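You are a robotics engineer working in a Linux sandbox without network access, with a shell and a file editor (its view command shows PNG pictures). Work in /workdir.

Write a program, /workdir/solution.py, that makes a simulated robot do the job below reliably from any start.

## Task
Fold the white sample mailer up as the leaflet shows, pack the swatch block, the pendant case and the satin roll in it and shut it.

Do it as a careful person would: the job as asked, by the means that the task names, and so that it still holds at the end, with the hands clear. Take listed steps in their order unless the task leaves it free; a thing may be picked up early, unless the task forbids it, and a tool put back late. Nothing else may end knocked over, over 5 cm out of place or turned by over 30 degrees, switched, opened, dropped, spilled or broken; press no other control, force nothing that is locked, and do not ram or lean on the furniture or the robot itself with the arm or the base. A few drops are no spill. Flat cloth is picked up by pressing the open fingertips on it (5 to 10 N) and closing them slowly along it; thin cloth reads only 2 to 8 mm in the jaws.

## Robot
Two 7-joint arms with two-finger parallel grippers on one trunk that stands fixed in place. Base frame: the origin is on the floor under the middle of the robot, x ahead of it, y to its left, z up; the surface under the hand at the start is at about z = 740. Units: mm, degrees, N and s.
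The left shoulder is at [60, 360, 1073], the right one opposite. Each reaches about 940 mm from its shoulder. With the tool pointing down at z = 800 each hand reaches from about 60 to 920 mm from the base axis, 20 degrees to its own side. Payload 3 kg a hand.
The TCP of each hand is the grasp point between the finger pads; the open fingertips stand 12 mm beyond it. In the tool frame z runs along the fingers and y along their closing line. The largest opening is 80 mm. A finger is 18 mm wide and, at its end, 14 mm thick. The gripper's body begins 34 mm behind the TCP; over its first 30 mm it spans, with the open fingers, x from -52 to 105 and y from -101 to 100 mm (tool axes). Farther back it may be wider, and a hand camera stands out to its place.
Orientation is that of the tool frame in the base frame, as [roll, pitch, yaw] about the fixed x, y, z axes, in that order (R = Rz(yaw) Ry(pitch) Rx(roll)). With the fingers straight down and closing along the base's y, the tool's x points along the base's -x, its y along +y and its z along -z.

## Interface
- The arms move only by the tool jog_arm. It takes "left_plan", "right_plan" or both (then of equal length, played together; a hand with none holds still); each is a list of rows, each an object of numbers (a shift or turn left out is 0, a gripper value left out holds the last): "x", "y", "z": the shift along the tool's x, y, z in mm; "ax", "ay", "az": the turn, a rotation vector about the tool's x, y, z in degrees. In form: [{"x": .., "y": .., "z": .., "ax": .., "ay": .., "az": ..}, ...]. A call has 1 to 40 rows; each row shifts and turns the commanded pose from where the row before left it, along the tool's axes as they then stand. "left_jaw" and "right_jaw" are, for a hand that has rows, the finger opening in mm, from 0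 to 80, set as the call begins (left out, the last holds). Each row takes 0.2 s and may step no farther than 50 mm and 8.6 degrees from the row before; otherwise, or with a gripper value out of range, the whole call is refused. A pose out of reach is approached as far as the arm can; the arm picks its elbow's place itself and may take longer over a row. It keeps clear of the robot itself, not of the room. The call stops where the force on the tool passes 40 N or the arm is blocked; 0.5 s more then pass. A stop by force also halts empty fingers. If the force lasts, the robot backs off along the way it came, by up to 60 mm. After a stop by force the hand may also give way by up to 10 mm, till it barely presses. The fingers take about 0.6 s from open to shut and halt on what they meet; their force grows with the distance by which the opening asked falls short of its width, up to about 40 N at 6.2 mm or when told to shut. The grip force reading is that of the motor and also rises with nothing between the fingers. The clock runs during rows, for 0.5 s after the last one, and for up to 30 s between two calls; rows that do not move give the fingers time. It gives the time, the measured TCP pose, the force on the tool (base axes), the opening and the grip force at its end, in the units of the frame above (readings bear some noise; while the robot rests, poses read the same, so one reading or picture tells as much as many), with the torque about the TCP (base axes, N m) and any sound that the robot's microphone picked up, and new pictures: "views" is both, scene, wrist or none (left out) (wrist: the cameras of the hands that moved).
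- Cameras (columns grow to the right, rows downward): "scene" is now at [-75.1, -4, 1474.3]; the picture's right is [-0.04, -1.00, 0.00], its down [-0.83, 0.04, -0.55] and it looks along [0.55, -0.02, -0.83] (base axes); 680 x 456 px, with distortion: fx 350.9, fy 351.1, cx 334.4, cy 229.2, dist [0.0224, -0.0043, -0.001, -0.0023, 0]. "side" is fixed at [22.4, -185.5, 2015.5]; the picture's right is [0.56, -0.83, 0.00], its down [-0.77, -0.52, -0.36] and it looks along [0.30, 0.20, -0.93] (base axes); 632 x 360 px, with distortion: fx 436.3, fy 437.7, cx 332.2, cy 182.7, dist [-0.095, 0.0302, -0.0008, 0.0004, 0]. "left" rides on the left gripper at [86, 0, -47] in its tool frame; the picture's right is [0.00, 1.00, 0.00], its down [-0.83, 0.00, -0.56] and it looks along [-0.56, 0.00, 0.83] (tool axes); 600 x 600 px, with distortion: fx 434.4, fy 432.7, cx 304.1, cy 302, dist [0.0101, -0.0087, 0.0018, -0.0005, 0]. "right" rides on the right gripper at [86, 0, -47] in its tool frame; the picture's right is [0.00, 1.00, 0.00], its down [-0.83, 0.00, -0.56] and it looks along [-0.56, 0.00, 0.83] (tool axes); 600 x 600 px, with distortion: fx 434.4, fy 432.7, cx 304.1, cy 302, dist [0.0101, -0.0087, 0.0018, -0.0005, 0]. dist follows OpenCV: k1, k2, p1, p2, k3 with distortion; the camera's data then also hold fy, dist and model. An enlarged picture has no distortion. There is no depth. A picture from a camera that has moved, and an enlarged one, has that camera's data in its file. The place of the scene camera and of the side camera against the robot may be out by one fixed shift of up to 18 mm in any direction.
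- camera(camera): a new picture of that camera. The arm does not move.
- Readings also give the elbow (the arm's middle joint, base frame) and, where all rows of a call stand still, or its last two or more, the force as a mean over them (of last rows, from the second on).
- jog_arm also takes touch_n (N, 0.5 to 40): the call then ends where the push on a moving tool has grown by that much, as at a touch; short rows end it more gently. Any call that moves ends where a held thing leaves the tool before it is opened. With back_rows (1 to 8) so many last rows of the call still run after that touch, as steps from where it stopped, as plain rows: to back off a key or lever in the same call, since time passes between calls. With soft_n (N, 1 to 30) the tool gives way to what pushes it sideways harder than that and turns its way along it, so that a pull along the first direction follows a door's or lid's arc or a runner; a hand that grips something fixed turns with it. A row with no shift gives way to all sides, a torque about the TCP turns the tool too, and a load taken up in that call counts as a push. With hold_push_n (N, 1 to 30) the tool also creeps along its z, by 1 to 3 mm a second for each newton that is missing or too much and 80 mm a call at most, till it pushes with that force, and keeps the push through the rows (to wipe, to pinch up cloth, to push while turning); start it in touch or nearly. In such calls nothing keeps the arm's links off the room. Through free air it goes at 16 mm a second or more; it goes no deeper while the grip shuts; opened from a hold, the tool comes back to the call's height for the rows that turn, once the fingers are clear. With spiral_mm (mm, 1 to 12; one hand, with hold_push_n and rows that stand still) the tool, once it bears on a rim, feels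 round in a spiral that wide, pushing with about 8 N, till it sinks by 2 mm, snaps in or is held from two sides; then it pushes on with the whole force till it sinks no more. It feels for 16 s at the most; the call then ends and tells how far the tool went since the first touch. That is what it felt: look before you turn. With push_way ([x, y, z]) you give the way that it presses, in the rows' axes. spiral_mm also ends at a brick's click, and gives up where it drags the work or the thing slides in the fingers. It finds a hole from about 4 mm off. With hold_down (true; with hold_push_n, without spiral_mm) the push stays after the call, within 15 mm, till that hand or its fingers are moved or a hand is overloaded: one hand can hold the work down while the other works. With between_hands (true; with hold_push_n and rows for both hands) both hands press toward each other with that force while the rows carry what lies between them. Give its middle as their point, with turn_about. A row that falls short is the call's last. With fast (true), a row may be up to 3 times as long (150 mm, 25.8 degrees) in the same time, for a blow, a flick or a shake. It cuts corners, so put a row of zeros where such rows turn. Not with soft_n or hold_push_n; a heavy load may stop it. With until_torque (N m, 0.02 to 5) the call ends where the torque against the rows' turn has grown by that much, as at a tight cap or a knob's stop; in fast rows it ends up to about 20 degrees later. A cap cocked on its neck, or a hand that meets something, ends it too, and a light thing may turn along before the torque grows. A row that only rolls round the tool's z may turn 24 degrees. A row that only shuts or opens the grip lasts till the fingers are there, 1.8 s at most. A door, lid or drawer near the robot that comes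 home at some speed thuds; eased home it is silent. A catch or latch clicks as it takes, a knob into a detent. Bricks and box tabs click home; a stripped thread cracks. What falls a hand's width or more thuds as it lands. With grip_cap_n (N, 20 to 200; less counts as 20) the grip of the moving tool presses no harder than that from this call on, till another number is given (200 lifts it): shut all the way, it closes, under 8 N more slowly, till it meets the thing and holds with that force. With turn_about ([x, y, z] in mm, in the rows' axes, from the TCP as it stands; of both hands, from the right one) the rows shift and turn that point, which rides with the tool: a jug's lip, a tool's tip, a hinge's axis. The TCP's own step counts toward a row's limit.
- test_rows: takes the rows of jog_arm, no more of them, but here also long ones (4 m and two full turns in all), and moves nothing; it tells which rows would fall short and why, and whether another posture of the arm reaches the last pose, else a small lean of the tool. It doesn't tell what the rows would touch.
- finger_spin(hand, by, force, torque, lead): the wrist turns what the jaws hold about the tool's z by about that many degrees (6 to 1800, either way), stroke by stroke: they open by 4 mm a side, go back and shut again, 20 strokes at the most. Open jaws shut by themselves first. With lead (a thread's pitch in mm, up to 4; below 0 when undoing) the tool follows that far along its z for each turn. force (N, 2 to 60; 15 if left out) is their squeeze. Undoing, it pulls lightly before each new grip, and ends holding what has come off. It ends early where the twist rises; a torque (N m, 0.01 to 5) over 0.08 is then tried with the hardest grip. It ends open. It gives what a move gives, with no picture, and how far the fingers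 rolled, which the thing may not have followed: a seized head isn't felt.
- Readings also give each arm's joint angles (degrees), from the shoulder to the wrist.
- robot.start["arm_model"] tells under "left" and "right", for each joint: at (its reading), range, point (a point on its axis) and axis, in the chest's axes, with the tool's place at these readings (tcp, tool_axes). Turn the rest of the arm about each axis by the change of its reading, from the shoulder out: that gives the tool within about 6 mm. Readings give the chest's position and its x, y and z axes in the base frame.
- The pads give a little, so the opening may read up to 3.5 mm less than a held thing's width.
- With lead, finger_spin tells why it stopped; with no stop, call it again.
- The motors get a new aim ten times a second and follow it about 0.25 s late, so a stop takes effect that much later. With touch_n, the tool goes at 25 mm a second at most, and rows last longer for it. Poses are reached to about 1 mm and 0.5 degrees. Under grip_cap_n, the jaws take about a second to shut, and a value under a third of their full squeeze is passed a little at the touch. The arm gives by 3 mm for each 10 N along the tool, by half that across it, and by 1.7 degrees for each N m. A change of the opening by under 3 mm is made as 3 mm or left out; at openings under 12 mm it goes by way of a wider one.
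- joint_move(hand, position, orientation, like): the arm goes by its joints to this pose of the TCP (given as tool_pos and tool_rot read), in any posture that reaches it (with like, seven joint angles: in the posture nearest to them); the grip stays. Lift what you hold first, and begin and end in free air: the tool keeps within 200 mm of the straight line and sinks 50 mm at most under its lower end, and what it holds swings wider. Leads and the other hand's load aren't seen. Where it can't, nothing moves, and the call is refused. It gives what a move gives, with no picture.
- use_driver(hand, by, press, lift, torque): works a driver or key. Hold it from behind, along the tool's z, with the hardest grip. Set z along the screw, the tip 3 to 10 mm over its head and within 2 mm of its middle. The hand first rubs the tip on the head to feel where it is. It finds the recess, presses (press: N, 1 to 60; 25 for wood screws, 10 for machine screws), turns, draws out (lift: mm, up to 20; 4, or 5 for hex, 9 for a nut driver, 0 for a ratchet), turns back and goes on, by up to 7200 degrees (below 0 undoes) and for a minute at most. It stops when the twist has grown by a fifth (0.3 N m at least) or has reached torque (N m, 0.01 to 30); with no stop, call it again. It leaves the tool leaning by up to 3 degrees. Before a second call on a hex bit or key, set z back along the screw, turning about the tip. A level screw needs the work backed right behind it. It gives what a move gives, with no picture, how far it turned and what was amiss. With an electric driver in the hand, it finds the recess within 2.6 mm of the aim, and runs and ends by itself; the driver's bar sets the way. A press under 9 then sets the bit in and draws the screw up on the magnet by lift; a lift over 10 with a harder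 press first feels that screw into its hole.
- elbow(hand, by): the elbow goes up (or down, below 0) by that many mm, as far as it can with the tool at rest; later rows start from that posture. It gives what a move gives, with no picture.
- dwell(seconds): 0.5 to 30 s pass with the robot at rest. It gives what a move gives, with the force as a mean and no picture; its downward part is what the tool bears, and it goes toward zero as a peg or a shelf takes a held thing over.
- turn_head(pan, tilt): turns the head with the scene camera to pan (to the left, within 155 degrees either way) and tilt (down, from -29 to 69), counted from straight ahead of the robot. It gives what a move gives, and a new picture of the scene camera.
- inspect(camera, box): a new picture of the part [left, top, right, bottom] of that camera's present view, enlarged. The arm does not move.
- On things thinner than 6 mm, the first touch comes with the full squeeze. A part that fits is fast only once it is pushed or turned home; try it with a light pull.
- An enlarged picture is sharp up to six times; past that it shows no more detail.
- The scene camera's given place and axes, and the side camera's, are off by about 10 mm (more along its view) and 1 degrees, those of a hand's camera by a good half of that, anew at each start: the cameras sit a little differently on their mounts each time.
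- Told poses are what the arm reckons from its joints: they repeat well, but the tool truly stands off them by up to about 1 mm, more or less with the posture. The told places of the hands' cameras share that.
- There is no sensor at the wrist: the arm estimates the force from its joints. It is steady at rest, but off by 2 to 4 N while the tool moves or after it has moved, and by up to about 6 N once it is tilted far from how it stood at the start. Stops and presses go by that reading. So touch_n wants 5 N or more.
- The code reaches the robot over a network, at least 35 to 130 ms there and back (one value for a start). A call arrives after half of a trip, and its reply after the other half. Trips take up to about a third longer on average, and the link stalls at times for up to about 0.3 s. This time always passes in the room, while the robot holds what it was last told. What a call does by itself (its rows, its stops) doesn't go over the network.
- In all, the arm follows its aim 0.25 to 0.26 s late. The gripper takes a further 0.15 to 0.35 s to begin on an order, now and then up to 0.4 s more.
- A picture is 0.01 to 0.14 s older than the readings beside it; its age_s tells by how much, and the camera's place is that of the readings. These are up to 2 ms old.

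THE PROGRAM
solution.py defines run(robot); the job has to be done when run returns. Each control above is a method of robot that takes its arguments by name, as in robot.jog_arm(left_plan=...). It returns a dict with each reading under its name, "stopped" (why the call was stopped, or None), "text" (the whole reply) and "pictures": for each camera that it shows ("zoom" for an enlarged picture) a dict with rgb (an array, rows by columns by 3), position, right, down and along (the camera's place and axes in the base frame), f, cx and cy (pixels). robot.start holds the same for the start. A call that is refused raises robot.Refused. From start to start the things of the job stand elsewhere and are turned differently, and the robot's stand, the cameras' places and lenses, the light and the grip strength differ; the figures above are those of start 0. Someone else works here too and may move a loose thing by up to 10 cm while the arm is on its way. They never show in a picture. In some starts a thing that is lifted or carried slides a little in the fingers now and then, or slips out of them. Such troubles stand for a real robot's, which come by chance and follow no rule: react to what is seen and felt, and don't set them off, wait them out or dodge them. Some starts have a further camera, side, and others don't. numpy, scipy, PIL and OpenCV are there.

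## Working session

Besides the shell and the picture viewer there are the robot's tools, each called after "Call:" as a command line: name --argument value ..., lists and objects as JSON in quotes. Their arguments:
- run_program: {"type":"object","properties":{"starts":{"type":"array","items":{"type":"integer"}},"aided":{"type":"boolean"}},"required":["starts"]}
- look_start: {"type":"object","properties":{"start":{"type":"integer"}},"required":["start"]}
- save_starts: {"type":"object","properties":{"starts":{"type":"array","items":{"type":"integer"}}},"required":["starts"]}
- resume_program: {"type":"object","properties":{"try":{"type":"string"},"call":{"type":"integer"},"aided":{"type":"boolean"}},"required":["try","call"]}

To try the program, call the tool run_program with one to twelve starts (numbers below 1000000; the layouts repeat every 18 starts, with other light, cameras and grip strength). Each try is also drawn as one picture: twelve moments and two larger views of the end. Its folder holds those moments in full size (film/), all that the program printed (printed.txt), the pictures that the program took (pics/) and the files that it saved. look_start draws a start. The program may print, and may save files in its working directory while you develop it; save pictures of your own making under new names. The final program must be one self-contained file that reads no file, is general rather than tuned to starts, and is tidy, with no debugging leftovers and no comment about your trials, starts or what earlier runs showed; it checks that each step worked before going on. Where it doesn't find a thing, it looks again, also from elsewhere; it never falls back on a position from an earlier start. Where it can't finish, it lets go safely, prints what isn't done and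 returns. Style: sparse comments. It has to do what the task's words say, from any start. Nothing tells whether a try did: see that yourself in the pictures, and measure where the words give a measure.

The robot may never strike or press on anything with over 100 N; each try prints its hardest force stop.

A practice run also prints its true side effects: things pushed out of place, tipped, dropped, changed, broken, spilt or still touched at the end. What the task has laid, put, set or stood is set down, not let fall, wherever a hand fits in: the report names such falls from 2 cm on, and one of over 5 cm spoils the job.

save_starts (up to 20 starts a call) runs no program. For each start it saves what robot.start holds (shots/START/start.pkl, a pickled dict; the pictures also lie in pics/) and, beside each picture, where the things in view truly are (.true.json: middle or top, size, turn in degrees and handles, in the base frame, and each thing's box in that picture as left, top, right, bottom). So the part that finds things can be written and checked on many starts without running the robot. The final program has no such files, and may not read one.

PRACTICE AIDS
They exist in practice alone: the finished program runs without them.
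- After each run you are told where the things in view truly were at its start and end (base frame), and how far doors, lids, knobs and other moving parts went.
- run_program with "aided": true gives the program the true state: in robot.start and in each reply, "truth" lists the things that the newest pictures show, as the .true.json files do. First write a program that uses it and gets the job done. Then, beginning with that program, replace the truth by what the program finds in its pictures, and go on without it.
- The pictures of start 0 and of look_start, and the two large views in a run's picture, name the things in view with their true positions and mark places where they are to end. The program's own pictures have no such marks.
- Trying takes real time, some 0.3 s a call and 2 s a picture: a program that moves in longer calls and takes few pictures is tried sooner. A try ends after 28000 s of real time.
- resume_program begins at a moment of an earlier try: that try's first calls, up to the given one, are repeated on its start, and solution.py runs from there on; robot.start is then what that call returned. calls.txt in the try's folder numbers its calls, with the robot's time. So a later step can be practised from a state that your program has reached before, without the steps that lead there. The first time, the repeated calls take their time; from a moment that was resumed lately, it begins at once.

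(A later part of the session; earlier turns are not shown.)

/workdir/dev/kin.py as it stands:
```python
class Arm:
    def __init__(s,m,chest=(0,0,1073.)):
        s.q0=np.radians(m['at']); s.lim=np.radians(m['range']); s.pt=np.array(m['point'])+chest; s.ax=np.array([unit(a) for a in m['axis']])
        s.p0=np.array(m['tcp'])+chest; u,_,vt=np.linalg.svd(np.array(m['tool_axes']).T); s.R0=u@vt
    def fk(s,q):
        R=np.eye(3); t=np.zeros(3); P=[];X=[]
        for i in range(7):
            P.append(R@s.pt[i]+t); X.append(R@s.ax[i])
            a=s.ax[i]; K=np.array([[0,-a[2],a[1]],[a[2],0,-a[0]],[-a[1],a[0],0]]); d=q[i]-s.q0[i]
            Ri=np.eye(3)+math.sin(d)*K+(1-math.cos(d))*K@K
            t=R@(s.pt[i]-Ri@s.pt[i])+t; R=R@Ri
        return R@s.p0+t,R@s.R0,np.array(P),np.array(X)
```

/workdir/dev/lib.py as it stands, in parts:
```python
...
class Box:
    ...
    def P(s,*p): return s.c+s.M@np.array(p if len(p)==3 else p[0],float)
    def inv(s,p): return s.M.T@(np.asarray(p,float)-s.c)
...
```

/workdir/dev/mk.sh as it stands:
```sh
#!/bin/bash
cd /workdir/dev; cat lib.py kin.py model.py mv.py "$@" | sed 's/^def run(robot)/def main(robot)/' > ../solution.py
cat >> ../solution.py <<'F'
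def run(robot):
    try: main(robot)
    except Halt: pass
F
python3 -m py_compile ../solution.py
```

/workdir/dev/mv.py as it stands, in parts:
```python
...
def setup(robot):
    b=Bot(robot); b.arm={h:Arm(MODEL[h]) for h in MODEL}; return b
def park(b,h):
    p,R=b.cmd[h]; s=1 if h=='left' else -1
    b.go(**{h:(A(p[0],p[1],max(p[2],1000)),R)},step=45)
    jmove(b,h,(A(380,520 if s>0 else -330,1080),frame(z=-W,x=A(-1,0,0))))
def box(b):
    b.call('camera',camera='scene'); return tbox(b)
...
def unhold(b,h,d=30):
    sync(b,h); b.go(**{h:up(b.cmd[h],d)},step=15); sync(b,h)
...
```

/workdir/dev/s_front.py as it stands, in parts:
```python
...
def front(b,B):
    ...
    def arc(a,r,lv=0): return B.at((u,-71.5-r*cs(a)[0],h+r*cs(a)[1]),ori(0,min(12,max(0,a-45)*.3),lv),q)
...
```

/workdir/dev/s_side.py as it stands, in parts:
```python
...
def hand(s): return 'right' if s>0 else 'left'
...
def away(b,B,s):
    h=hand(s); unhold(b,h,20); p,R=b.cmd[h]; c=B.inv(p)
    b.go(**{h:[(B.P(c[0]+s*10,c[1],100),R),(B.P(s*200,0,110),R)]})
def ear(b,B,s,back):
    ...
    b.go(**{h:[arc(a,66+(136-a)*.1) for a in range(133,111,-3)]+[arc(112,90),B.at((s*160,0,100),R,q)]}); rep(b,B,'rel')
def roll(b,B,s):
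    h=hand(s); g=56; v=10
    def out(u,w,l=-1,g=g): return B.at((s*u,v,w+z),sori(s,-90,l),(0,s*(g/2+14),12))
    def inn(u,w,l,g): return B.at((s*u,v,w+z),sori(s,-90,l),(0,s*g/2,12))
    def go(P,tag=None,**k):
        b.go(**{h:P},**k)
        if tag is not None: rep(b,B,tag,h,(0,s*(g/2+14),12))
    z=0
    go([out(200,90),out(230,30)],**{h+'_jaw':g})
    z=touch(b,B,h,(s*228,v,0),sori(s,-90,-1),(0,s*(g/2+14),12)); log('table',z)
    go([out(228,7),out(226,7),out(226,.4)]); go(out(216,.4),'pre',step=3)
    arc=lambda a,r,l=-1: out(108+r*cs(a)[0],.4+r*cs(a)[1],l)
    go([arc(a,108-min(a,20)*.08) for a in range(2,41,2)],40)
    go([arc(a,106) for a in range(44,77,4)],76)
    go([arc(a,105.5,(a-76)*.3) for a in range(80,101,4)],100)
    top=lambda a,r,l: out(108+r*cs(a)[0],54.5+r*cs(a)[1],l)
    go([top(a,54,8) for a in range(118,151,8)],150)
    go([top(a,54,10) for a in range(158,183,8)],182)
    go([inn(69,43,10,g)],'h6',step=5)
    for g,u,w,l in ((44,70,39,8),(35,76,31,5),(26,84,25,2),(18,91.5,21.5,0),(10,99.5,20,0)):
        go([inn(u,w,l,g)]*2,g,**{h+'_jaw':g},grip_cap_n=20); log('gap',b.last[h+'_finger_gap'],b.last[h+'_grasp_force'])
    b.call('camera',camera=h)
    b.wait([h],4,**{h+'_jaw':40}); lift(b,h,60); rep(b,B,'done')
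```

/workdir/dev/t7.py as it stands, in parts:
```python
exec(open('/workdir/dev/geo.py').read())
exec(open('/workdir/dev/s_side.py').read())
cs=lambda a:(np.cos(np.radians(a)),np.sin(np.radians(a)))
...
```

```bash
cd /workdir; d=$(ls -d runs/* | tail -1); cat $d/log.txt
```

```text
5 up | B=83 Rbe=75 Rfe=88 | m [0. 0.] 0 0 L [ 0.6 -0.  25.2] R [ 1.9 -5.1  9.8] [109.   23.1  51.3]
7 rel | B=62 F=76 Rbe=73 Rfe=88 | m [0. 0.] 0 0 L [ 0.1  0.1 25.3] R [ 0.   0.4 -1.1] 
hold [ 0.2  2.  21.8]
18 ear | B=65 F=83 Rbe=64 Rfe=82 | m [0. 0.] 0 0 L [-1.6 -1.   1.3] R [ 0.4  1.7 21.8] [-164.8  112.9   22.9]
20 5 | B=66 Lbe=41 Rbe=63 Rfe=82 | m [0. 0.] 0 0 L [-8.   3.1 24.3] R [ 0.3  3.5 20.9] [-155.    55.2   32.8]
22 7 | B=66 F=84 Lbe=114 Rbe=61 Rfe=83 | m [  1.5 -10.1] 5 0 L [ 2.4 -4.9 11.8] R [ 1.8  1.2 22. ] [-106.2   23.7   13.2]
24 11 | B=34 F=85 Lbe=163 Rbe=62 Rfe=83 | m [ 1.8 -4.1] 2 0 L [-6.5 -5.5  6. ] R [ 3.6  1.2 23.3] [-63.2  52.2   9.7]
26 17 | B=46 F=85 Lbe=78 Rbe=62 Rfe=83 | m [ 1.8 -4.1] 2 0 L [0.4 0.1 0.2] R [ 3.8  1.3 23.3] [-148.5   26.5   87.3]
31 up | B=84 Lbe=77 Rbe=50 Rfe=83 | m [0.1 1. ] -1 0 L [-1.5 -8.5 15.8] R [ 2.4  2.6 21.7] [-108.3   24.9   49.7]
33 stay | B=92 Lbe=76 Rbe=44 Rfe=83 | m [-0.8  2.1] -2 0 L [-3.2 -5.7 17.4] R [ 1.3  3.5 22.5] [-108.7   23.7   43.5]
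40 up | Lbe=76 Rbe=63 Rfe=83 | m [0. 0.] 0 0 L [-1.9 -2.8 21.2] R [0.8 0.6 3.3] [108.7 -22.7  49.7]
42 rel | Lbe=76 Rbe=63 Rfe=81 | m [0. 0.] 0 0 L [-2.5 -3.3 21.1] R [-0.2 -1.2 -1. ] 
table 0.4962309001783751
49 pre | B=92 Lbe=76 | m [0. 0.] 0 0 L [-2.5 -2.9 20.4] R [9.2 0.  1.4] [218.8  10.    0.4]
51 40 | B=92 Lbe=77 Rbe=63 Rt=12 | m [0. 0.] 0 1 L [-0.4 -5.6 22.9] R [ 0.9  0.9 -1.5] [189.2   9.6  68.3]
53 76 | Lbe=77 Rbe=63 Rfe=81 Rt=12 | m [0.1 1. ] 0 1 L [-0.3 -5.8 23.1] R [ 1.7 -0.2 -0.8] [133.2  10.1 102.9]
55 100 | Lbe=77 Rbe=63 Rfe=81 Rt=12 | m [0.1 1. ] 0 1 L [-0.1 -4.8 22.2] R [0.7 0.8 0. ] [ 89.8  10.2 104.2]
57 150 | Lbe=77 Rbe=63 Rfe=81 Rt=12 | m [0.1 1. ] 0 0 L [-0.4 -4.8 23. ] R [ 1.4  0.7 -0.9] [60.9 10.2 80.8]
59 182 | Lbe=77 Rbe=64 Rfe=81 Rt=12 | m [0.1 1. ] 0 0 L [ 0.7 -4.2 21.5] R [ 1.6 -1.2  1.4] [53.3  9.5 52.2]
61 h6 | Lbe=77 Rbe=62 Rfe=81 Rt=12 | m [0.1 1. ] 0 0 L [ 0.3 -4.3 22. ] R [ 0.6 -3.2 11.7] [54.2 10.8 50.9]
63 44 | Lbe=77 Rbe=72 Rfe=81 Rt=12 | m [0.2 3. ] 1 0 L [-0.2 -3.  21.5] R [ 5.4 -5.9 13.1] [56.3 10.3 45.6]
gap 44.4 2.3
65 35 | Lbe=77 Rbe=74 Rfe=81 Rt=12 | m [0.2 3. ] 1 0 L [-1.1 -3.2 21.6] R [ 7.6 -8.3 19.2] [62.6 10.8 41. ]
gap 35.6 3.1
  stopped: 66 stopped in row 2 (right hand): the force on the tool passed its limit at 40 N (the readings are from
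HALT Lbe=77 Rbe=62 Rfe=81 Rt=12 [418.0, 224.0, 741.0] -86.0
```

```bash
cd /workdir; cat > dev/e18.py <<'E'
def run(robot):
    b=setup(robot); park(b,'right'); park(b,'left'); B=box(b); front(b,B)
E
cat dev/e14.py | head -20; dev/mk.sh s_front.py s_back.py s_side.py e18.py
```

```text
def run(robot):
    b=setup(robot)
    back(b,box(b))
```

Call:
run_program --starts '[7,11,16]' --aided true

```text
start 7: the program ran to its end; ended at 39 s after 25 calls; force stops 0; side effects: none; picture: runs/044_start7/film.png
truly, at the start (base frame, mm): white sample mailer middle [420.0, 278.0, 741.0], turned -95.0 degrees; swatch block middle [334.0, -51.0, 758.0], turned 41.0 degrees; white sample mailer inside top [424.0, 278.0, 743.0], turned -95.0 degrees; pendant case middle [387.0, -118.0, 758.0], turned 34.0 degrees; satin roll middle [440.0, -185.0, 758.0], turned 38.0 degrees; sample board middle [387.0, -118.0, 744.0], turned 38.0 degrees; mailing box lid middle [762.0, -216.0, 900.0], turned to 25.8 degrees (shut 0.0, open 125.0); white sample mailer back wall middle [518.0, 270.0, 741.0], turned to -0.0 degrees (shut 90.0, open 0.0); white sample mailer left outer wall middle [431.0, 413.0, 741.0], turned to 0.0 degrees (shut 90.0, open 0.0); white sample mailer front wall middle [323.0, 286.0, 741.0], turned to 0.0 degrees (shut 90.0, open 0.0); white sample mailer left back ear middle [528.0, 407.0, 741.0], turned to 0.0 degrees (shut 90.0, open 0.0); white sample mailer right outer wall middle [409.0, 144.0, 741.0], turned to 0.0 degrees (shut 90.0, open 0.0); mailing box middle [763.0, -214.0, 781.0], turned 166.0 degrees; white sample mailer left wall top middle [434.0, 442.0, 741.0], turned to 0.0 degrees (shut 90.0, open 0.0); white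 sample mailer right inner wall middle [404.0, 84.0, 741.0], turned to 0.0 degrees (shut 90.0, open 0.0); white sample mailer right back ear middle [505.0, 134.0, 741.0], turned to 0.0 degrees (shut 90.0, open 0.0)
truly, at the end (base frame, mm): white sample mailer middle [438.0, 277.0, 741.0], turned -93.0 degrees; swatch block middle [334.0, -51.0, 758.0], turned 41.0 degrees; white sample mailer inside top [442.0, 277.0, 743.0], turned -93.0 degrees; pendant case middle [387.0, -118.0, 758.0], turned 34.0 degrees; satin roll middle [440.0, -185.0, 758.0], turned 38.0 degrees; white sample mailer front wall middle [360.0, 281.0, 767.0], turned to 76.3 degrees (shut 90.0, open 0.0); white sample mailer right front ear middle [353.0, 145.0, 766.0], turned to -0.9 degrees (shut 90.0, open 0.0); white sample mailer right outer wall middle [431.0, 142.0, 742.0], turned to 0.0 degrees (shut 90.0, open 0.0); white sample mailer left front ear middle [368.0, 418.0, 766.0], turned to -0.9 degrees (shut 90.0, open 0.0); white sample mailer right wall top middle [429.0, 112.0, 742.0], turned to -0.0 degrees (shut 90.0, open 0.0); white sample mailer left back ear middle [542.0, 408.0, 742.0], turned to 0.0 degrees (shut 90.0, open 0.0); white sample mailer left lid wing middle [642.0, 382.0, 742.0], turned to 0.0 degrees (shut 90.0, open 0.0); white sample mailer right inner wall middle [427.0, 83.0, 742.0], turned to -0.0 degrees (shut 90.0, open 0.0); white sample mailer back wall middle [536.0, 272.0, 741.0], turned to -0.0 degrees (shut 90.0, open 0.0); white sample mailer left outer wall middle [446.0, 412.0, 742.0], turned to 0.0 degrees (shut 90.0, open 0.0); white sample mailer lid middle [632.0, 266.0, 742.0], turned to 0.0 degrees (shut 90.0, open 0.0)
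truly, parts that move: mailing box lid turns from 0 (shut) to 125 (open) degrees: 25.8 at the start, 25.8 to 25.8 on the way, 25.8 at the end; white sample mailer back wall turns from 90 (shut) to 0 (open) degrees: -0 at the start, -0 to -0 on the way, -0 at the end; white sample mailer left outer wall turns from 90 (shut) to 0 (open) degrees: 0 at the start, 0 to 0.1 on the way, 0 at the end; white sample mailer front wall turns from 90 (shut) to 0 (open) degrees: 0 at the start, 0 to 134.6 on the way, 76.3 at the end; white sample mailer left back ear turns from 90 (shut) to 0 (open) degrees: 0 at the start, 0 to 0 on the way, 0 at the end; white sample mailer right outer wall turns from 90 (shut) to 0 (open) degrees: 0 at the start, 0 to 0 on the way, 0 at the end; white sample mailer left wall top turns from 90 (shut) to 0 (open) degrees: 0 at the start, 0 to 0 on the way, -0 at the end; white sample mailer right inner wall turns from 90 (shut) to 0 (open) degrees: 0 at the start, 0 to 0 on the way, -0 at the end

start 11: the program ran to its end; ended at 38 s after 25 calls; force stops 0; side effects: none; picture: runs/044_start11/film.png
truly, at the start (base frame, mm): white sample mailer middle [411.0, 187.0, 741.0], turned -75.0 degrees; swatch block middle [536.0, -131.0, 758.0], turned -83.0 degrees; white sample mailer inside top [415.0, 188.0, 743.0], turned -75.0 degrees; pendant case middle [451.0, -137.0, 758.0], turned -90.0 degrees; satin roll middle [366.0, -144.0, 758.0], turned -86.0 degrees; white sample mailer back wall middle [506.0, 212.0, 741.0], turned to -0.0 degrees (shut 90.0, open 0.0); white sample mailer lid middle [599.0, 236.0, 741.0], turned to 0.0 degrees (shut 90.0, open 0.0); white sample mailer left back ear middle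 [470.0, 344.0, 741.0], turned to 0.0 degrees (shut 90.0, open 0.0); white sample mailer left outer wall middle [377.0, 318.0, 741.0], turned to 0.0 degrees (shut 90.0, open 0.0); white sample mailer right back ear middle [539.0, 79.0, 741.0], turned to 0.0 degrees (shut 90.0, open 0.0); white sample mailer right outer wall middle [445.0, 57.0, 741.0], turned to 0.0 degrees (shut 90.0, open 0.0); white sample mailer front wall middle [316.0, 163.0, 741.0], turned to 0.0 degrees (shut 90.0, open 0.0); sample board middle [451.0, -137.0, 744.0], turned -86.0 degrees; white sample mailer left wall top middle [369.0, 347.0, 741.0], turned to 0.0 degrees (shut 90.0, open 0.0); white sample mailer left lid wing middle [573.0, 350.0, 741.0], turned to 0.0 degrees (shut 90.0, open 0.0); white sample mailer right lid wing middle [631.0, 124.0, 741.0], turned to 0.0 degrees (shut 90.0, open 0.0)
truly, at the end (base frame, mm): white sample mailer middle [426.0, 192.0, 741.0], turned -74.0 degrees; swatch block middle [536.0, -131.0, 758.0], turned -83.0 degrees; white sample mailer inside top [430.0, 193.0, 743.0], turned -74.0 degrees; pendant case middle [451.0, -137.0, 758.0], turned -90.0 degrees; satin roll middle [366.0, -144.0, 758.0], turned -86.0 degrees; white sample mailer front wall middle [352.0, 171.0, 767.0], turned to 76.9 degrees (shut 90.0, open 0.0); white sample mailer right front ear middle [389.0, 39.0, 766.0], turned to -1.3 degrees (shut 90.0, open 0.0); white sample mailer right outer wall middle [464.0, 63.0, 742.0], turned to 0.0 degrees (shut 90.0, open 0.0); white sample mailer left front ear middle [313.0, 302.0, 766.0], turned to -1.3 degrees (shut 90.0, open 0.0); white sample mailer right wall top middle [472.0, 34.0, 742.0], turned to -0.0 degrees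 (shut 90.0, open 0.0); white sample mailer left back ear middle [481.0, 351.0, 742.0], turned to 0.0 degrees (shut 90.0, open 0.0); white sample mailer left lid wing middle [584.0, 359.0, 742.0], turned to 0.0 degrees (shut 90.0, open 0.0); white sample mailer right inner wall middle [480.0, 6.0, 742.0], turned to -0.0 degrees (shut 90.0, open 0.0); white sample mailer left outer wall middle [389.0, 322.0, 742.0], turned to 0.0 degrees (shut 90.0, open 0.0); white sample mailer back wall middle [521.0, 220.0, 741.0], turned to 0.0 degrees (shut 90.0, open 0.0); white sample mailer lid middle [613.0, 246.0, 742.0], turned to 0.0 degrees (shut 90.0, open 0.0)
truly, parts that move: white sample mailer back wall turns from 90 (shut) to 0 (open) degrees: -0 at the start, -0 to -0 on the way, 0 at the end; white sample mailer lid turns from 90 (shut) to 0 (open) degrees: 0 at the start, 0 to 0 on the way, 0 at the end; white sample mailer left back ear turns from 90 (shut) to 0 (open) degrees: 0 at the start, 0 to 0 on the way, 0 at the end; white sample mailer left outer wall turns from 90 (shut) to 0 (open) degrees: 0 at the start, 0 to 0 on the way, 0 at the end; white sample mailer right back ear turns from 90 (shut) to 0 (open) degrees: 0 at the start, 0 to 0 on the way, 0 at the end; white sample mailer right outer wall turns from 90 (shut) to 0 (open) degrees: 0 at the start, 0 to 0.1 on the way, 0 at the end; white sample mailer front wall turns from 90 (shut) to 0 (open) degrees: 0 at the start, 0 to 135.4 on the way, 76.9 at the end; white sample mailer left wall top turns from 90 (shut) to 0 (open) degrees: 0 at the start, 0 to 0 on the way, -0 at the end

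start 16: the program ran to its end; ended at 40 s after 25 calls; force stops 0; side effects: none; picture: runs/044_start16/film.png
truly, at the start (base frame, mm): white sample mailer middle [457.0, 211.0, 741.0], turned -110.0 degrees; swatch block middle [445.0, -101.0, 758.0], turned -11.0 degrees; white sample mailer inside top [460.0, 210.0, 743.0], turned -110.0 degrees; pendant case middle [424.0, -184.0, 758.0], turned -18.0 degrees; satin roll middle [403.0, -266.0, 758.0], turned -14.0 degrees; white sample mailer left back ear middle [595.0, 306.0, 741.0], turned to 0.0 degrees (shut 90.0, open 0.0); white sample mailer left outer wall middle [504.0, 338.0, 741.0], turned to 0.0 degrees (shut 90.0, open 0.0); white sample mailer back wall middle [549.0, 177.0, 741.0], turned to -0.0 degrees (shut 90.0, open 0.0); white sample mailer left wall top middle [514.0, 366.0, 741.0], turned to 0.0 degrees (shut 90.0, open 0.0); white sample mailer left lid wing middle [682.0, 252.0, 741.0], turned to 0.0 degrees (shut 90.0, open 0.0); white sample mailer left inner wall middle [524.0, 394.0, 741.0], turned to 0.0 degrees (shut 90.0, open 0.0); white sample mailer lid middle [639.0, 144.0, 741.0], turned to 0.0 degrees (shut 90.0, open 0.0); white sample mailer left front ear middle [414.0, 373.0, 741.0], turned to -0.0 degrees (shut 90.0, open 0.0); sample board middle [424.0, -184.0, 744.0], turned -14.0 degrees; white sample mailer front wall middle [365.0, 245.0, 741.0], turned to 0.0 degrees (shut 90.0, open 0.0); mailing box lid middle [826.0, -323.0, 900.0], turned to 25.8 degrees (shut 0.0, open 125.0)
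truly, at the end (base frame, mm): white sample mailer middle [476.0, 204.0, 742.0], turned -108.0 degrees; swatch block middle [445.0, -101.0, 758.0], turned -11.0 degrees; white sample mailer inside top [480.0, 202.0, 743.0], turned -108.0 degrees; pendant case middle [424.0, -184.0, 758.0], turned -18.0 degrees; satin roll middle [403.0, -266.0, 758.0], turned -14.0 degrees; white sample mailer front wall middle [402.0, 227.0, 767.0], turned to 76.8 degrees (shut 90.0, open 0.0); white sample mailer right front ear middle [360.0, 97.0, 766.0], turned to -0.8 degrees (shut 90.0, open 0.0); white sample mailer right outer wall middle [435.0, 75.0, 742.0], turned to 0.0 degrees (shut 90.0, open 0.0); white sample mailer left front ear middle [443.0, 358.0, 766.0], turned to -0.8 degrees (shut 90.0, open 0.0); white sample mailer right wall top middle [426.0, 47.0, 742.0], turned to -0.0 degrees (shut 90.0, open 0.0); white sample mailer left back ear middle [610.0, 305.0, 742.0], turned to 0.0 degrees (shut 90.0, open 0.0); white sample mailer left lid wing middle [699.0, 255.0, 742.0], turned to 0.0 degrees (shut 90.0, open 0.0); white sample mailer right inner wall middle [417.0, 19.0, 742.0], turned to -0.0 degrees (shut 90.0, open 0.0); white sample mailer back wall middle [569.0, 174.0, 741.0], turned to -0.0 degrees (shut 90.0, open 0.0); white sample mailer left outer wall middle [517.0, 332.0, 742.0], turned to -0.0 degrees (shut 90.0, open 0.0); white sample mailer lid middle [661.0, 145.0, 742.0], turned to 0.0 degrees (shut 90.0, open 0.0)
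truly, parts that move: white sample mailer left back ear turns from 90 (shut) to 0 (open) degrees: 0 at the start, 0 to 0 on the way, 0 at the end; white sample mailer left outer wall turns from 90 (shut) to 0 (open) degrees: 0 at the start, 0 to 0.1 on the way, -0 at the end; white sample mailer back wall turns from 90 (shut) to 0 (open) degrees: -0 at the start, -0 to -0 on the way, -0 at the end; white sample mailer left wall top turns from 90 (shut) to 0 (open) degrees: 0 at the start, 0 to 0 on the way, -0 at the end; white sample mailer left lid wing turns from 90 (shut) to 0 (open) degrees: 0 at the start, 0 to 0 on the way, 0 at the end; white sample mailer left inner wall turns from 90 (shut) to 0 (open) degrees: 0 at the start, 0 to 0 on the way, -0 at the end; white sample mailer lid turns from 90 (shut) to 0 (open) degrees: 0 at the start, 0 to 0 on the way, 0 at the end; white sample mailer left front ear turns from 90 (shut) to 0 (open) degrees: -0 at the start, -0.8 to -0 on the way, -0.8 at the end
```

```bash
cd /workdir; for d in $(ls -d runs/* | tail -3); do echo $d; cat $d/log.txt; done
```

```text
runs/044_start11
hold [ 0.1 -4.3 26.1]
18 45 | F=38 | m [-0.4  2.2] 0 0 L [-1.1  3.3 25.8] R [  6.4 -13.6  -0.3] [  41.1 -110.    32.4]
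23 end | F=135 | m [-0.4  6.3] 0 0 L [-1.2  2.9 -1.9] R [ 2.1 -1.1  6. ] [ 38.5 -37.2  31.7]
25 rel | F=77 | m [-0.9 15.8] 1 0 L [-1.   3.2 -0.9] R [ 0.9  0.1 -0.8] 
runs/044_start16
hold [-0.5 -0.6 27.3]
18 45 | F=37 | m [-0.3  0.9] 0 0 L [-1.6  1.2 25.9] R [  3.5 -10.8  -1.3] [  40.7 -111.3   33.4]
23 end | F=134 | m [-0.8  5. ] 0 0 L [-0.6  0.5 -0.3] R [-4.1 -1.2  2.8] [ 37.  -40.7  31.4]
25 rel | F=77 | m [ 0.1 20.2] 2 0 L [-0.8  0.7 -0.5] R [-1.6 -0.5 -3. ] 
runs/044_start7
hold [-1.5 -2.  25.2]
18 45 | F=36 | m [-0.1  1. ] 1 0 L [-1.7 -1.2 27.8] R [  3.2 -11.4   1.8] [  41.  -111.2   31.3]
23 end | F=135 | m [-1.4  4.9] 1 0 L [-0.7 -0.8  2.4] R [-0.3 -0.2  4.1] [ 37.1 -39.1  30.5]
25 rel | F=76 | m [-0.6 18. ] 2 0 L [-0.8 -1.5  1.9] R [-0.5  0.7 -0.3] 
```

```bash
cd /workdir; sed -n 130,140p runs/042_start3/calls.txt; sed -i 's/h=hand(s); g=56; v=10/h=hand(s); g=56; v=0/' dev/s_side.py; python3 - <<'E'
s=open('/workdir/dev/s_side.py').read()
s=s.replace("""    go([inn(69,43,10,g)],'h6',step=5)
""","""    if brace_off: away(b,B,-s)
    go([inn(69,43,10,g)],'h6',step=5)
""").replace("def roll(b,B,s):","def roll(b,B,s,brace_off=False):")
open('/workdir/dev/s_side.py','w').write(s)
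E
cat > dev/e19.py <<'E'
def run(robot):
    b=setup(robot); B=box(b); roll(b,B,1,True)
E
dev/mk.sh s_front.py s_back.py s_side.py e19.py
```

```text
130 195.6 s camera
131 198.0 s jog_arm
132 198.1 s camera
133 200.0 s jog_arm
134 200.0 s camera
135 200.1 s camera
136 201.3 s jog_arm
137 202.1 s jog_arm
138 203.7 s jog_arm
139 204.9 s jog_arm
140 206.2 s jog_arm
```

Call:
resume_program --try "042_start3" --call 134 --aided true

```text
start 3: the program ran to its end; ended at 221 s after 20 calls; force stops 1, the hardest at 40 N; side effects: none; picture: runs/045_start3/film.png
truly, at the start (base frame, mm): white sample mailer middle [355.0, 95.0, 741.0], turned -101.0 degrees; swatch block middle [497.0, -161.0, 758.0], turned 12.0 degrees; white sample mailer inside top [359.0, 94.0, 743.0], turned -101.0 degrees; pendant case middle [510.0, -245.0, 758.0], turned 5.0 degrees; satin roll middle [522.0, -329.0, 758.0], turned 9.0 degrees; white sample mailer back wall middle [452.0, 76.0, 741.0], turned to -0.0 degrees (shut 90.0, open 0.0); mailing box lid middle [797.0, -336.0, 900.0], turned to 25.8 degrees (shut 0.0, open 125.0); white sample mailer lid middle [546.0, 58.0, 741.0], turned to 0.0 degrees (shut 90.0, open 0.0); white sample mailer left lid wing middle [572.0, 172.0, 741.0], turned to 0.0 degrees (shut 90.0, open 0.0); white sample mailer left back ear middle [477.0, 211.0, 741.0], turned to 0.0 degrees (shut 90.0, open 0.0); white sample mailer right lid wing middle [527.0, -57.0, 741.0], turned to 0.0 degrees (shut 90.0, open 0.0); white sample mailer right back ear middle [424.0, -58.0, 741.0], turned to 0.0 degrees (shut 90.0, open 0.0); white sample mailer tuck flap middle [637.0, 40.0, 741.0], turned to 0.0 degrees (shut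 90.0, open 0.0); white sample mailer left outer wall middle [381.0, 228.0, 741.0], turned to 0.0 degrees (shut 90.0, open 0.0); white sample mailer right outer wall middle [329.0, -37.0, 741.0], turned to 0.0 degrees (shut 90.0, open 0.0); white sample mailer left wall top middle [387.0, 257.0, 741.0], turned to 0.0 degrees (shut 90.0, open 0.0)
truly, at the end (base frame, mm): white sample mailer middle [427.0, 222.0, 741.0], turned -90.0 degrees; swatch block middle [497.0, -161.0, 758.0], turned 12.0 degrees; white sample mailer inside top [431.0, 222.0, 743.0], turned -90.0 degrees; pendant case middle [510.0, -245.0, 758.0], turned 5.0 degrees; satin roll middle [522.0, -329.0, 758.0], turned 9.0 degrees; white sample mailer right front ear middle [380.0, 115.0, 774.0], turned to 86.8 degrees (shut 90.0, open 0.0); white sample mailer right back ear middle [480.0, 108.0, 777.0], turned to 74.5 degrees (shut 90.0, open 0.0); white sample mailer right outer wall middle [426.0, 87.0, 742.0], turned to 0.2 degrees (shut 90.0, open 0.0); white sample mailer left outer wall middle [427.0, 357.0, 742.0], turned to 0.2 degrees (shut 90.0, open 0.0); white sample mailer right wall top middle [426.0, 57.0, 742.0], turned to 3.3 degrees (shut 90.0, open 0.0); white sample mailer left wall top middle [427.0, 387.0, 742.0], turned to -0.0 degrees (shut 90.0, open 0.0); white sample mailer left front ear middle [349.0, 359.0, 766.0], turned to -0.9 degrees (shut 90.0, open 0.0); white sample mailer front wall middle [349.0, 222.0, 767.0], turned to 76.4 degrees (shut 90.0, open 0.0); white sample mailer left back ear middle [509.0, 358.0, 764.0], turned to -0.8 degrees (shut 90.0, open 0.0); white sample mailer right inner wall middle [426.0, 27.0, 743.0], turned to -1.5 degrees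 (shut 90.0, open 0.0); white sample mailer back wall middle [509.0, 221.0, 766.0], turned to 66.3 degrees (shut 90.0, open 0.0)
truly, parts that move: white sample mailer back wall turns from 90 (shut) to 0 (open) degrees: -0 at the start, -0 to 90 on the way, 66.3 at the end; mailing box lid turns from 0 (shut) to 125 (open) degrees: 25.8 at the start, 25.8 to 25.8 on the way, 25.8 at the end; white sample mailer lid turns from 90 (shut) to 0 (open) degrees: 0 at the start, 0 to 0 on the way, 0 at the end; white sample mailer left lid wing turns from 90 (shut) to 0 (open) degrees: 0 at the start, 0 to 0.1 on the way, 0.1 at the end; white sample mailer left back ear turns from 90 (shut) to 0 (open) degrees: 0 at the start, -0.8 to 0 on the way, -0.8 at the end; white sample mailer right lid wing turns from 90 (shut) to 0 (open) degrees: 0 at the start, -0.7 to 0 on the way, -0.7 at the end; white sample mailer right back ear turns from 90 (shut) to 0 (open) degrees: 0 at the start, 0 to 75.1 on the way, 74.5 at the end; white sample mailer tuck flap turns from 90 (shut) to 0 (open) degrees: 0 at the start, 0 to 0 on the way, 0 at the end
```

```bash
cd /workdir; d=$(ls -d runs/* | tail -1); echo $d; cat $d/log.txt
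```

```text
runs/045_start3
table 0.4417730831236213
7 pre | B=67 F=76 Rbe=74 | m [0. 0.] 0 0 L [ 0.6  0.8 23.7] R [ 9.1 -1.4  0.9] [218.5   0.3   0.4]
9 40 | B=66 F=76 Rbe=74 Ri=-2 Rt=3 | m [0. 0.] 0 0 L [ 0.1  0.6 24. ] R [ 1.2 -0.2 -1.2] [188.2   0.2  68.5]
11 76 | B=66 F=76 Rbe=74 Rfe=87 Ri=-2 Rt=3 | m [0. 0.] 0 0 L [ 0.3  0.2 24.2] R [ 1.5 -0.1 -1.4] [132.6  -0.3 103.2]
13 100 | B=66 F=76 Rbe=74 Rfe=87 Rt=3 | m [0. 0.] 0 0 L [ 0.2  0.7 23.7] R [-0.1 -0.1 -1.2] [ 88.5   0.2 103.7]
15 150 | B=66 F=76 Rbe=74 Rfe=87 Ri=-2 Rt=3 | m [0. 0.] 0 0 L [ 0.4  0.2 24.1] R [ 0.7 -0.3 -1.1] [60.6  0.2 81.2]
17 182 | B=66 F=76 Rbe=74 Rfe=87 Ri=-2 Rt=3 | m [0. 0.] 0 0 L [ 0.4  0.4 24. ] R [ 0.3 -0.1 -1.3] [53.3  0.1 52.6]
  stopped: 19 stopped in row 2 (right hand): the force on the tool passed its limit at 40 N (the readings are from
HALT B=66 F=76 Rbe=74 Rfe=87 Rt=3 [427.0, 222.0, 741.0] -90.0
```

```bash
cd /workdir; python3 - <<'E'
s=open('/workdir/dev/s_side.py').read()
a=s.index("    go([arc(a,108-min(a,20)"); b_=s.index("    top=lambda")
s=s[:a]+"""    go([out(*x) for x in ((215.3,3),(214.2,8),(212,16),(208,27),(203,38))],'lift')
    go([out(*x) for x in ((206,33),(209,28),(212,23),(215,19),(218,16),(221,14),(226,13),(226,.6))],'low')
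    go([out(217,.6)]+[arc(a,r) for a,r in ((3,107.5),(8,106),(15,104),(22,102.5),(30,101.5),(38,101))],38)
    go([arc(a,101) for a in range(44,77,8)],76)
    go([arc(a,101,(a-76)*.3) for a in range(82,101,6)],100)
"""+s[b_:]
s=s.replace("top(a,54,8)","top(a,50,8)").replace("top(a,54,10)","top(a,50,10)").replace("inn(69,43,10,g)","inn(74,43,10,g)").replace("((44,70,39,8),(35,76,31,5),(26,84,25,2),(18,91.5,21.5,0),(10,99.5,20,0))","((44,75,41,8),(35,79,35,5),(26,85,29,2),(18,91.5,25.5,0),(10,99.5,24,0))")
s=s.replace("""    h=hand(s); unhold(b,h,20); p,R=b.cmd[h]; c=B.inv(p)
    b.go(**{h:[(B.P(c[0]+s*10,c[1],100),R),(B.P(s*200,0,110),R)]})""","""    h=hand(s); unhold(b,h,14); p,R=b.cmd[h]; c=B.inv(p)
    b.go(**{h:[(B.P(c[0]+s*25,c[1],70),R),(B.P(s*200,0,110),R)]})""")
open('/workdir/dev/s_side.py','w').write(s)
E
dev/mk.sh s_front.py s_back.py s_side.py e19.py
```

```text
(no output)
```

Call:
resume_program --try "042_start3" --call 134 --aided true

```text
start 3: the program ran to its end; ended at 224 s after 25 calls; force stops 1, the hardest at 46 N; side effects: sample mailer right inner is still touched; picture: runs/046_start3/film.png
truly, at the start (base frame, mm): white sample mailer middle [355.0, 95.0, 741.0], turned -101.0 degrees; swatch block middle [497.0, -161.0, 758.0], turned 12.0 degrees; white sample mailer inside top [359.0, 94.0, 743.0], turned -101.0 degrees; pendant case middle [510.0, -245.0, 758.0], turned 5.0 degrees; satin roll middle [522.0, -329.0, 758.0], turned 9.0 degrees; white sample mailer back wall middle [452.0, 76.0, 741.0], turned to -0.0 degrees (shut 90.0, open 0.0); mailing box lid middle [797.0, -336.0, 900.0], turned to 25.8 degrees (shut 0.0, open 125.0); white sample mailer lid middle [546.0, 58.0, 741.0],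 turned to 0.0 degrees (shut 90.0, open 0.0); white sample mailer left lid wing middle [572.0, 172.0, 741.0], turned to 0.0 degrees (shut 90.0, open 0.0); white sample mailer left back ear middle [477.0, 211.0, 741.0], turned to 0.0 degrees (shut 90.0, open 0.0); white sample mailer right lid wing middle [527.0, -57.0, 741.0], turned to 0.0 degrees (shut 90.0, open 0.0); white sample mailer right back ear middle [424.0, -58.0, 741.0], turned to 0.0 degrees (shut 90.0, open 0.0); white sample mailer tuck flap middle [637.0, 40.0, 741.0], turned to 0.0 degrees (shut 90.0, open 0.0); white sample mailer left outer wall middle [381.0, 228.0, 741.0], turned to 0.0 degrees (shut 90.0, open 0.0); white sample mailer right outer wall middle [329.0, -37.0, 741.0], turned to 0.0 degrees (shut 90.0, open 0.0); white sample mailer left wall top middle [387.0, 257.0, 741.0], turned to 0.0 degrees (shut 90.0, open 0.0)
truly, at the end (base frame, mm): white sample mailer middle [428.0, 224.0, 741.0], turned -90.0 degrees; swatch block middle [497.0, -161.0, 758.0], turned 12.0 degrees; white sample mailer inside top [432.0, 224.0, 743.0], turned -90.0 degrees; pendant case middle [510.0, -245.0, 758.0], turned 5.0 degrees; satin roll middle [522.0, -329.0, 758.0], turned 9.0 degrees; white sample mailer right wall top middle [428.0, 125.0, 796.0], turned to 54.9 degrees (shut 90.0, open 0.0); white sample mailer right inner wall middle [428.0, 154.0, 801.0], turned to 20.3 degrees (shut 90.0, open 0.0); white sample mailer right outer wall middle [428.0, 119.0, 768.0], turned to 96.6 degrees (shut 90.0, open 0.0); white sample mailer right back ear middle [480.0, 135.0, 773.0], turned to 120.6 degrees (shut 90.0, open 0.0); white sample mailer right front ear middle [376.0, 137.0,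 773.0], turned to 123.0 degrees (shut 90.0, open 0.0); white sample mailer left inner wall middle [429.0, 418.0, 742.0], turned to -0.0 degrees (shut 90.0, open 0.0); white sample mailer left wall top middle [428.0, 389.0, 742.0], turned to -0.0 degrees (shut 90.0, open 0.0); white sample mailer right lid wing middle [535.0, 108.0, 863.0], turned to -0.7 degrees (shut 90.0, open 0.0); white sample mailer left outer wall middle [428.0, 359.0, 742.0], turned to 0.1 degrees (shut 90.0, open 0.0); white sample mailer left front ear middle [350.0, 361.0, 766.0], turned to -0.9 degrees (shut 90.0, open 0.0); white sample mailer left back ear middle [507.0, 361.0, 766.0], turned to -0.8 degrees (shut 90.0, open 0.0)
truly, parts that move: white sample mailer back wall turns from 90 (shut) to 0 (open) degrees: -0 at the start, -0 to 75 on the way, 75 at the end; mailing box lid turns from 0 (shut) to 125 (open) degrees: 25.8 at the start, 25.8 to 25.8 on the way, 25.8 at the end; white sample mailer lid turns from 90 (shut) to 0 (open) degrees: 0 at the start, 0 to 0 on the way, 0 at the end; white sample mailer left lid wing turns from 90 (shut) to 0 (open) degrees: 0 at the start, 0 to 0.1 on the way, 0.1 at the end; white sample mailer left back ear turns from 90 (shut) to 0 (open) degrees: 0 at the start, -0.8 to 0 on the way, -0.8 at the end; white sample mailer right lid wing turns from 90 (shut) to 0 (open) degrees: 0 at the start, -0.7 to 0 on the way, -0.7 at the end; white sample mailer right back ear turns from 90 (shut) to 0 (open) degrees: 0 at the start, 0 to 128.7 on the way, 120.6 at the end; white sample mailer tuck flap turns from 90 (shut) to 0 (open) degrees: 0 at the start, 0 to 0 on the way, 0 at the end
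```

```bash
cd /workdir; d=$(ls -d runs/* | tail -1); echo $d; cat $d/log.txt
```

```text
runs/046_start3
table 0.4417730831236213
7 pre | B=67 F=76 Rbe=74 | m [0. 0.] 0 0 L [ 0.6  0.8 23.7] R [ 9.1 -1.4  0.9] [218.5   0.3   0.4]
9 lift | B=66 F=76 Rbe=74 Ri=18 Ro=2 Rt=23 | m [-1.  0.] 0 0 L [-0.7 -0.9 26.1] R [8.1 0.4 0.2] [204.3   0.7  39.1]
11 low | B=66 F=76 Rbe=74 Ri=5 Rt=7 | m [-1.  0.] 0 0 L [ 0.1 -1.3 27.3] R [ 0.6 -0.2 -0.9] [225.3  -0.    0.6]
13 38 | B=66 F=76 Rbe=74 Ri=13 Ro=27 Rt=18 | m [-1.  0.] 0 0 L [-0.4 -0.7 25. ] R [ 1.3 -0.  -2.1] [186.8  -0.   62.5]
15 76 | B=65 F=76 Rbe=77 Rfe=87 Ri=11 Ro=65 Rt=16 | m [-1.  0.] 0 0 L [-0.  -0.9 25.4] R [ 3.3 -0.2 -0.5] [131.5  -0.   98.4]
17 100 | B=64 F=76 Rbe=94 Rfe=91 Ri=10 Ro=90 Rt=15 | m [-1.  0.] 0 0 L [-0.6 -0.7 25.2] R [2.1 0.4 0.8] [89.4 -0.4 99.6]
19 150 | B=65 F=76 Rbe=111 Rfe=112 Ri=18 Ro=95 Rt=38 | m [-1.  0.] 0 0 L [-0.2 -0.9 25.2] R [1.1 0.6 2.8] [62.7 -0.5 80.6]
21 182 | B=75 F=74 Rbe=127 Rfe=130 Ri=21 Ro=98 Rt=56 | m [-1.  0.] 0 0 L [-0.7 -0.4 24.6] R [-0.6 -4.2 19.3] [53.3 -0.2 63.7]
  stopped: 24 stopped in row 4 (right hand): the force on the tool passed its limit at 46 N (the readings are from
HALT Rbe=121 Rfe=123 Ri=20 Ro=97 Rt=55 [428.0, 224.0, 741.0] -90.0
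```

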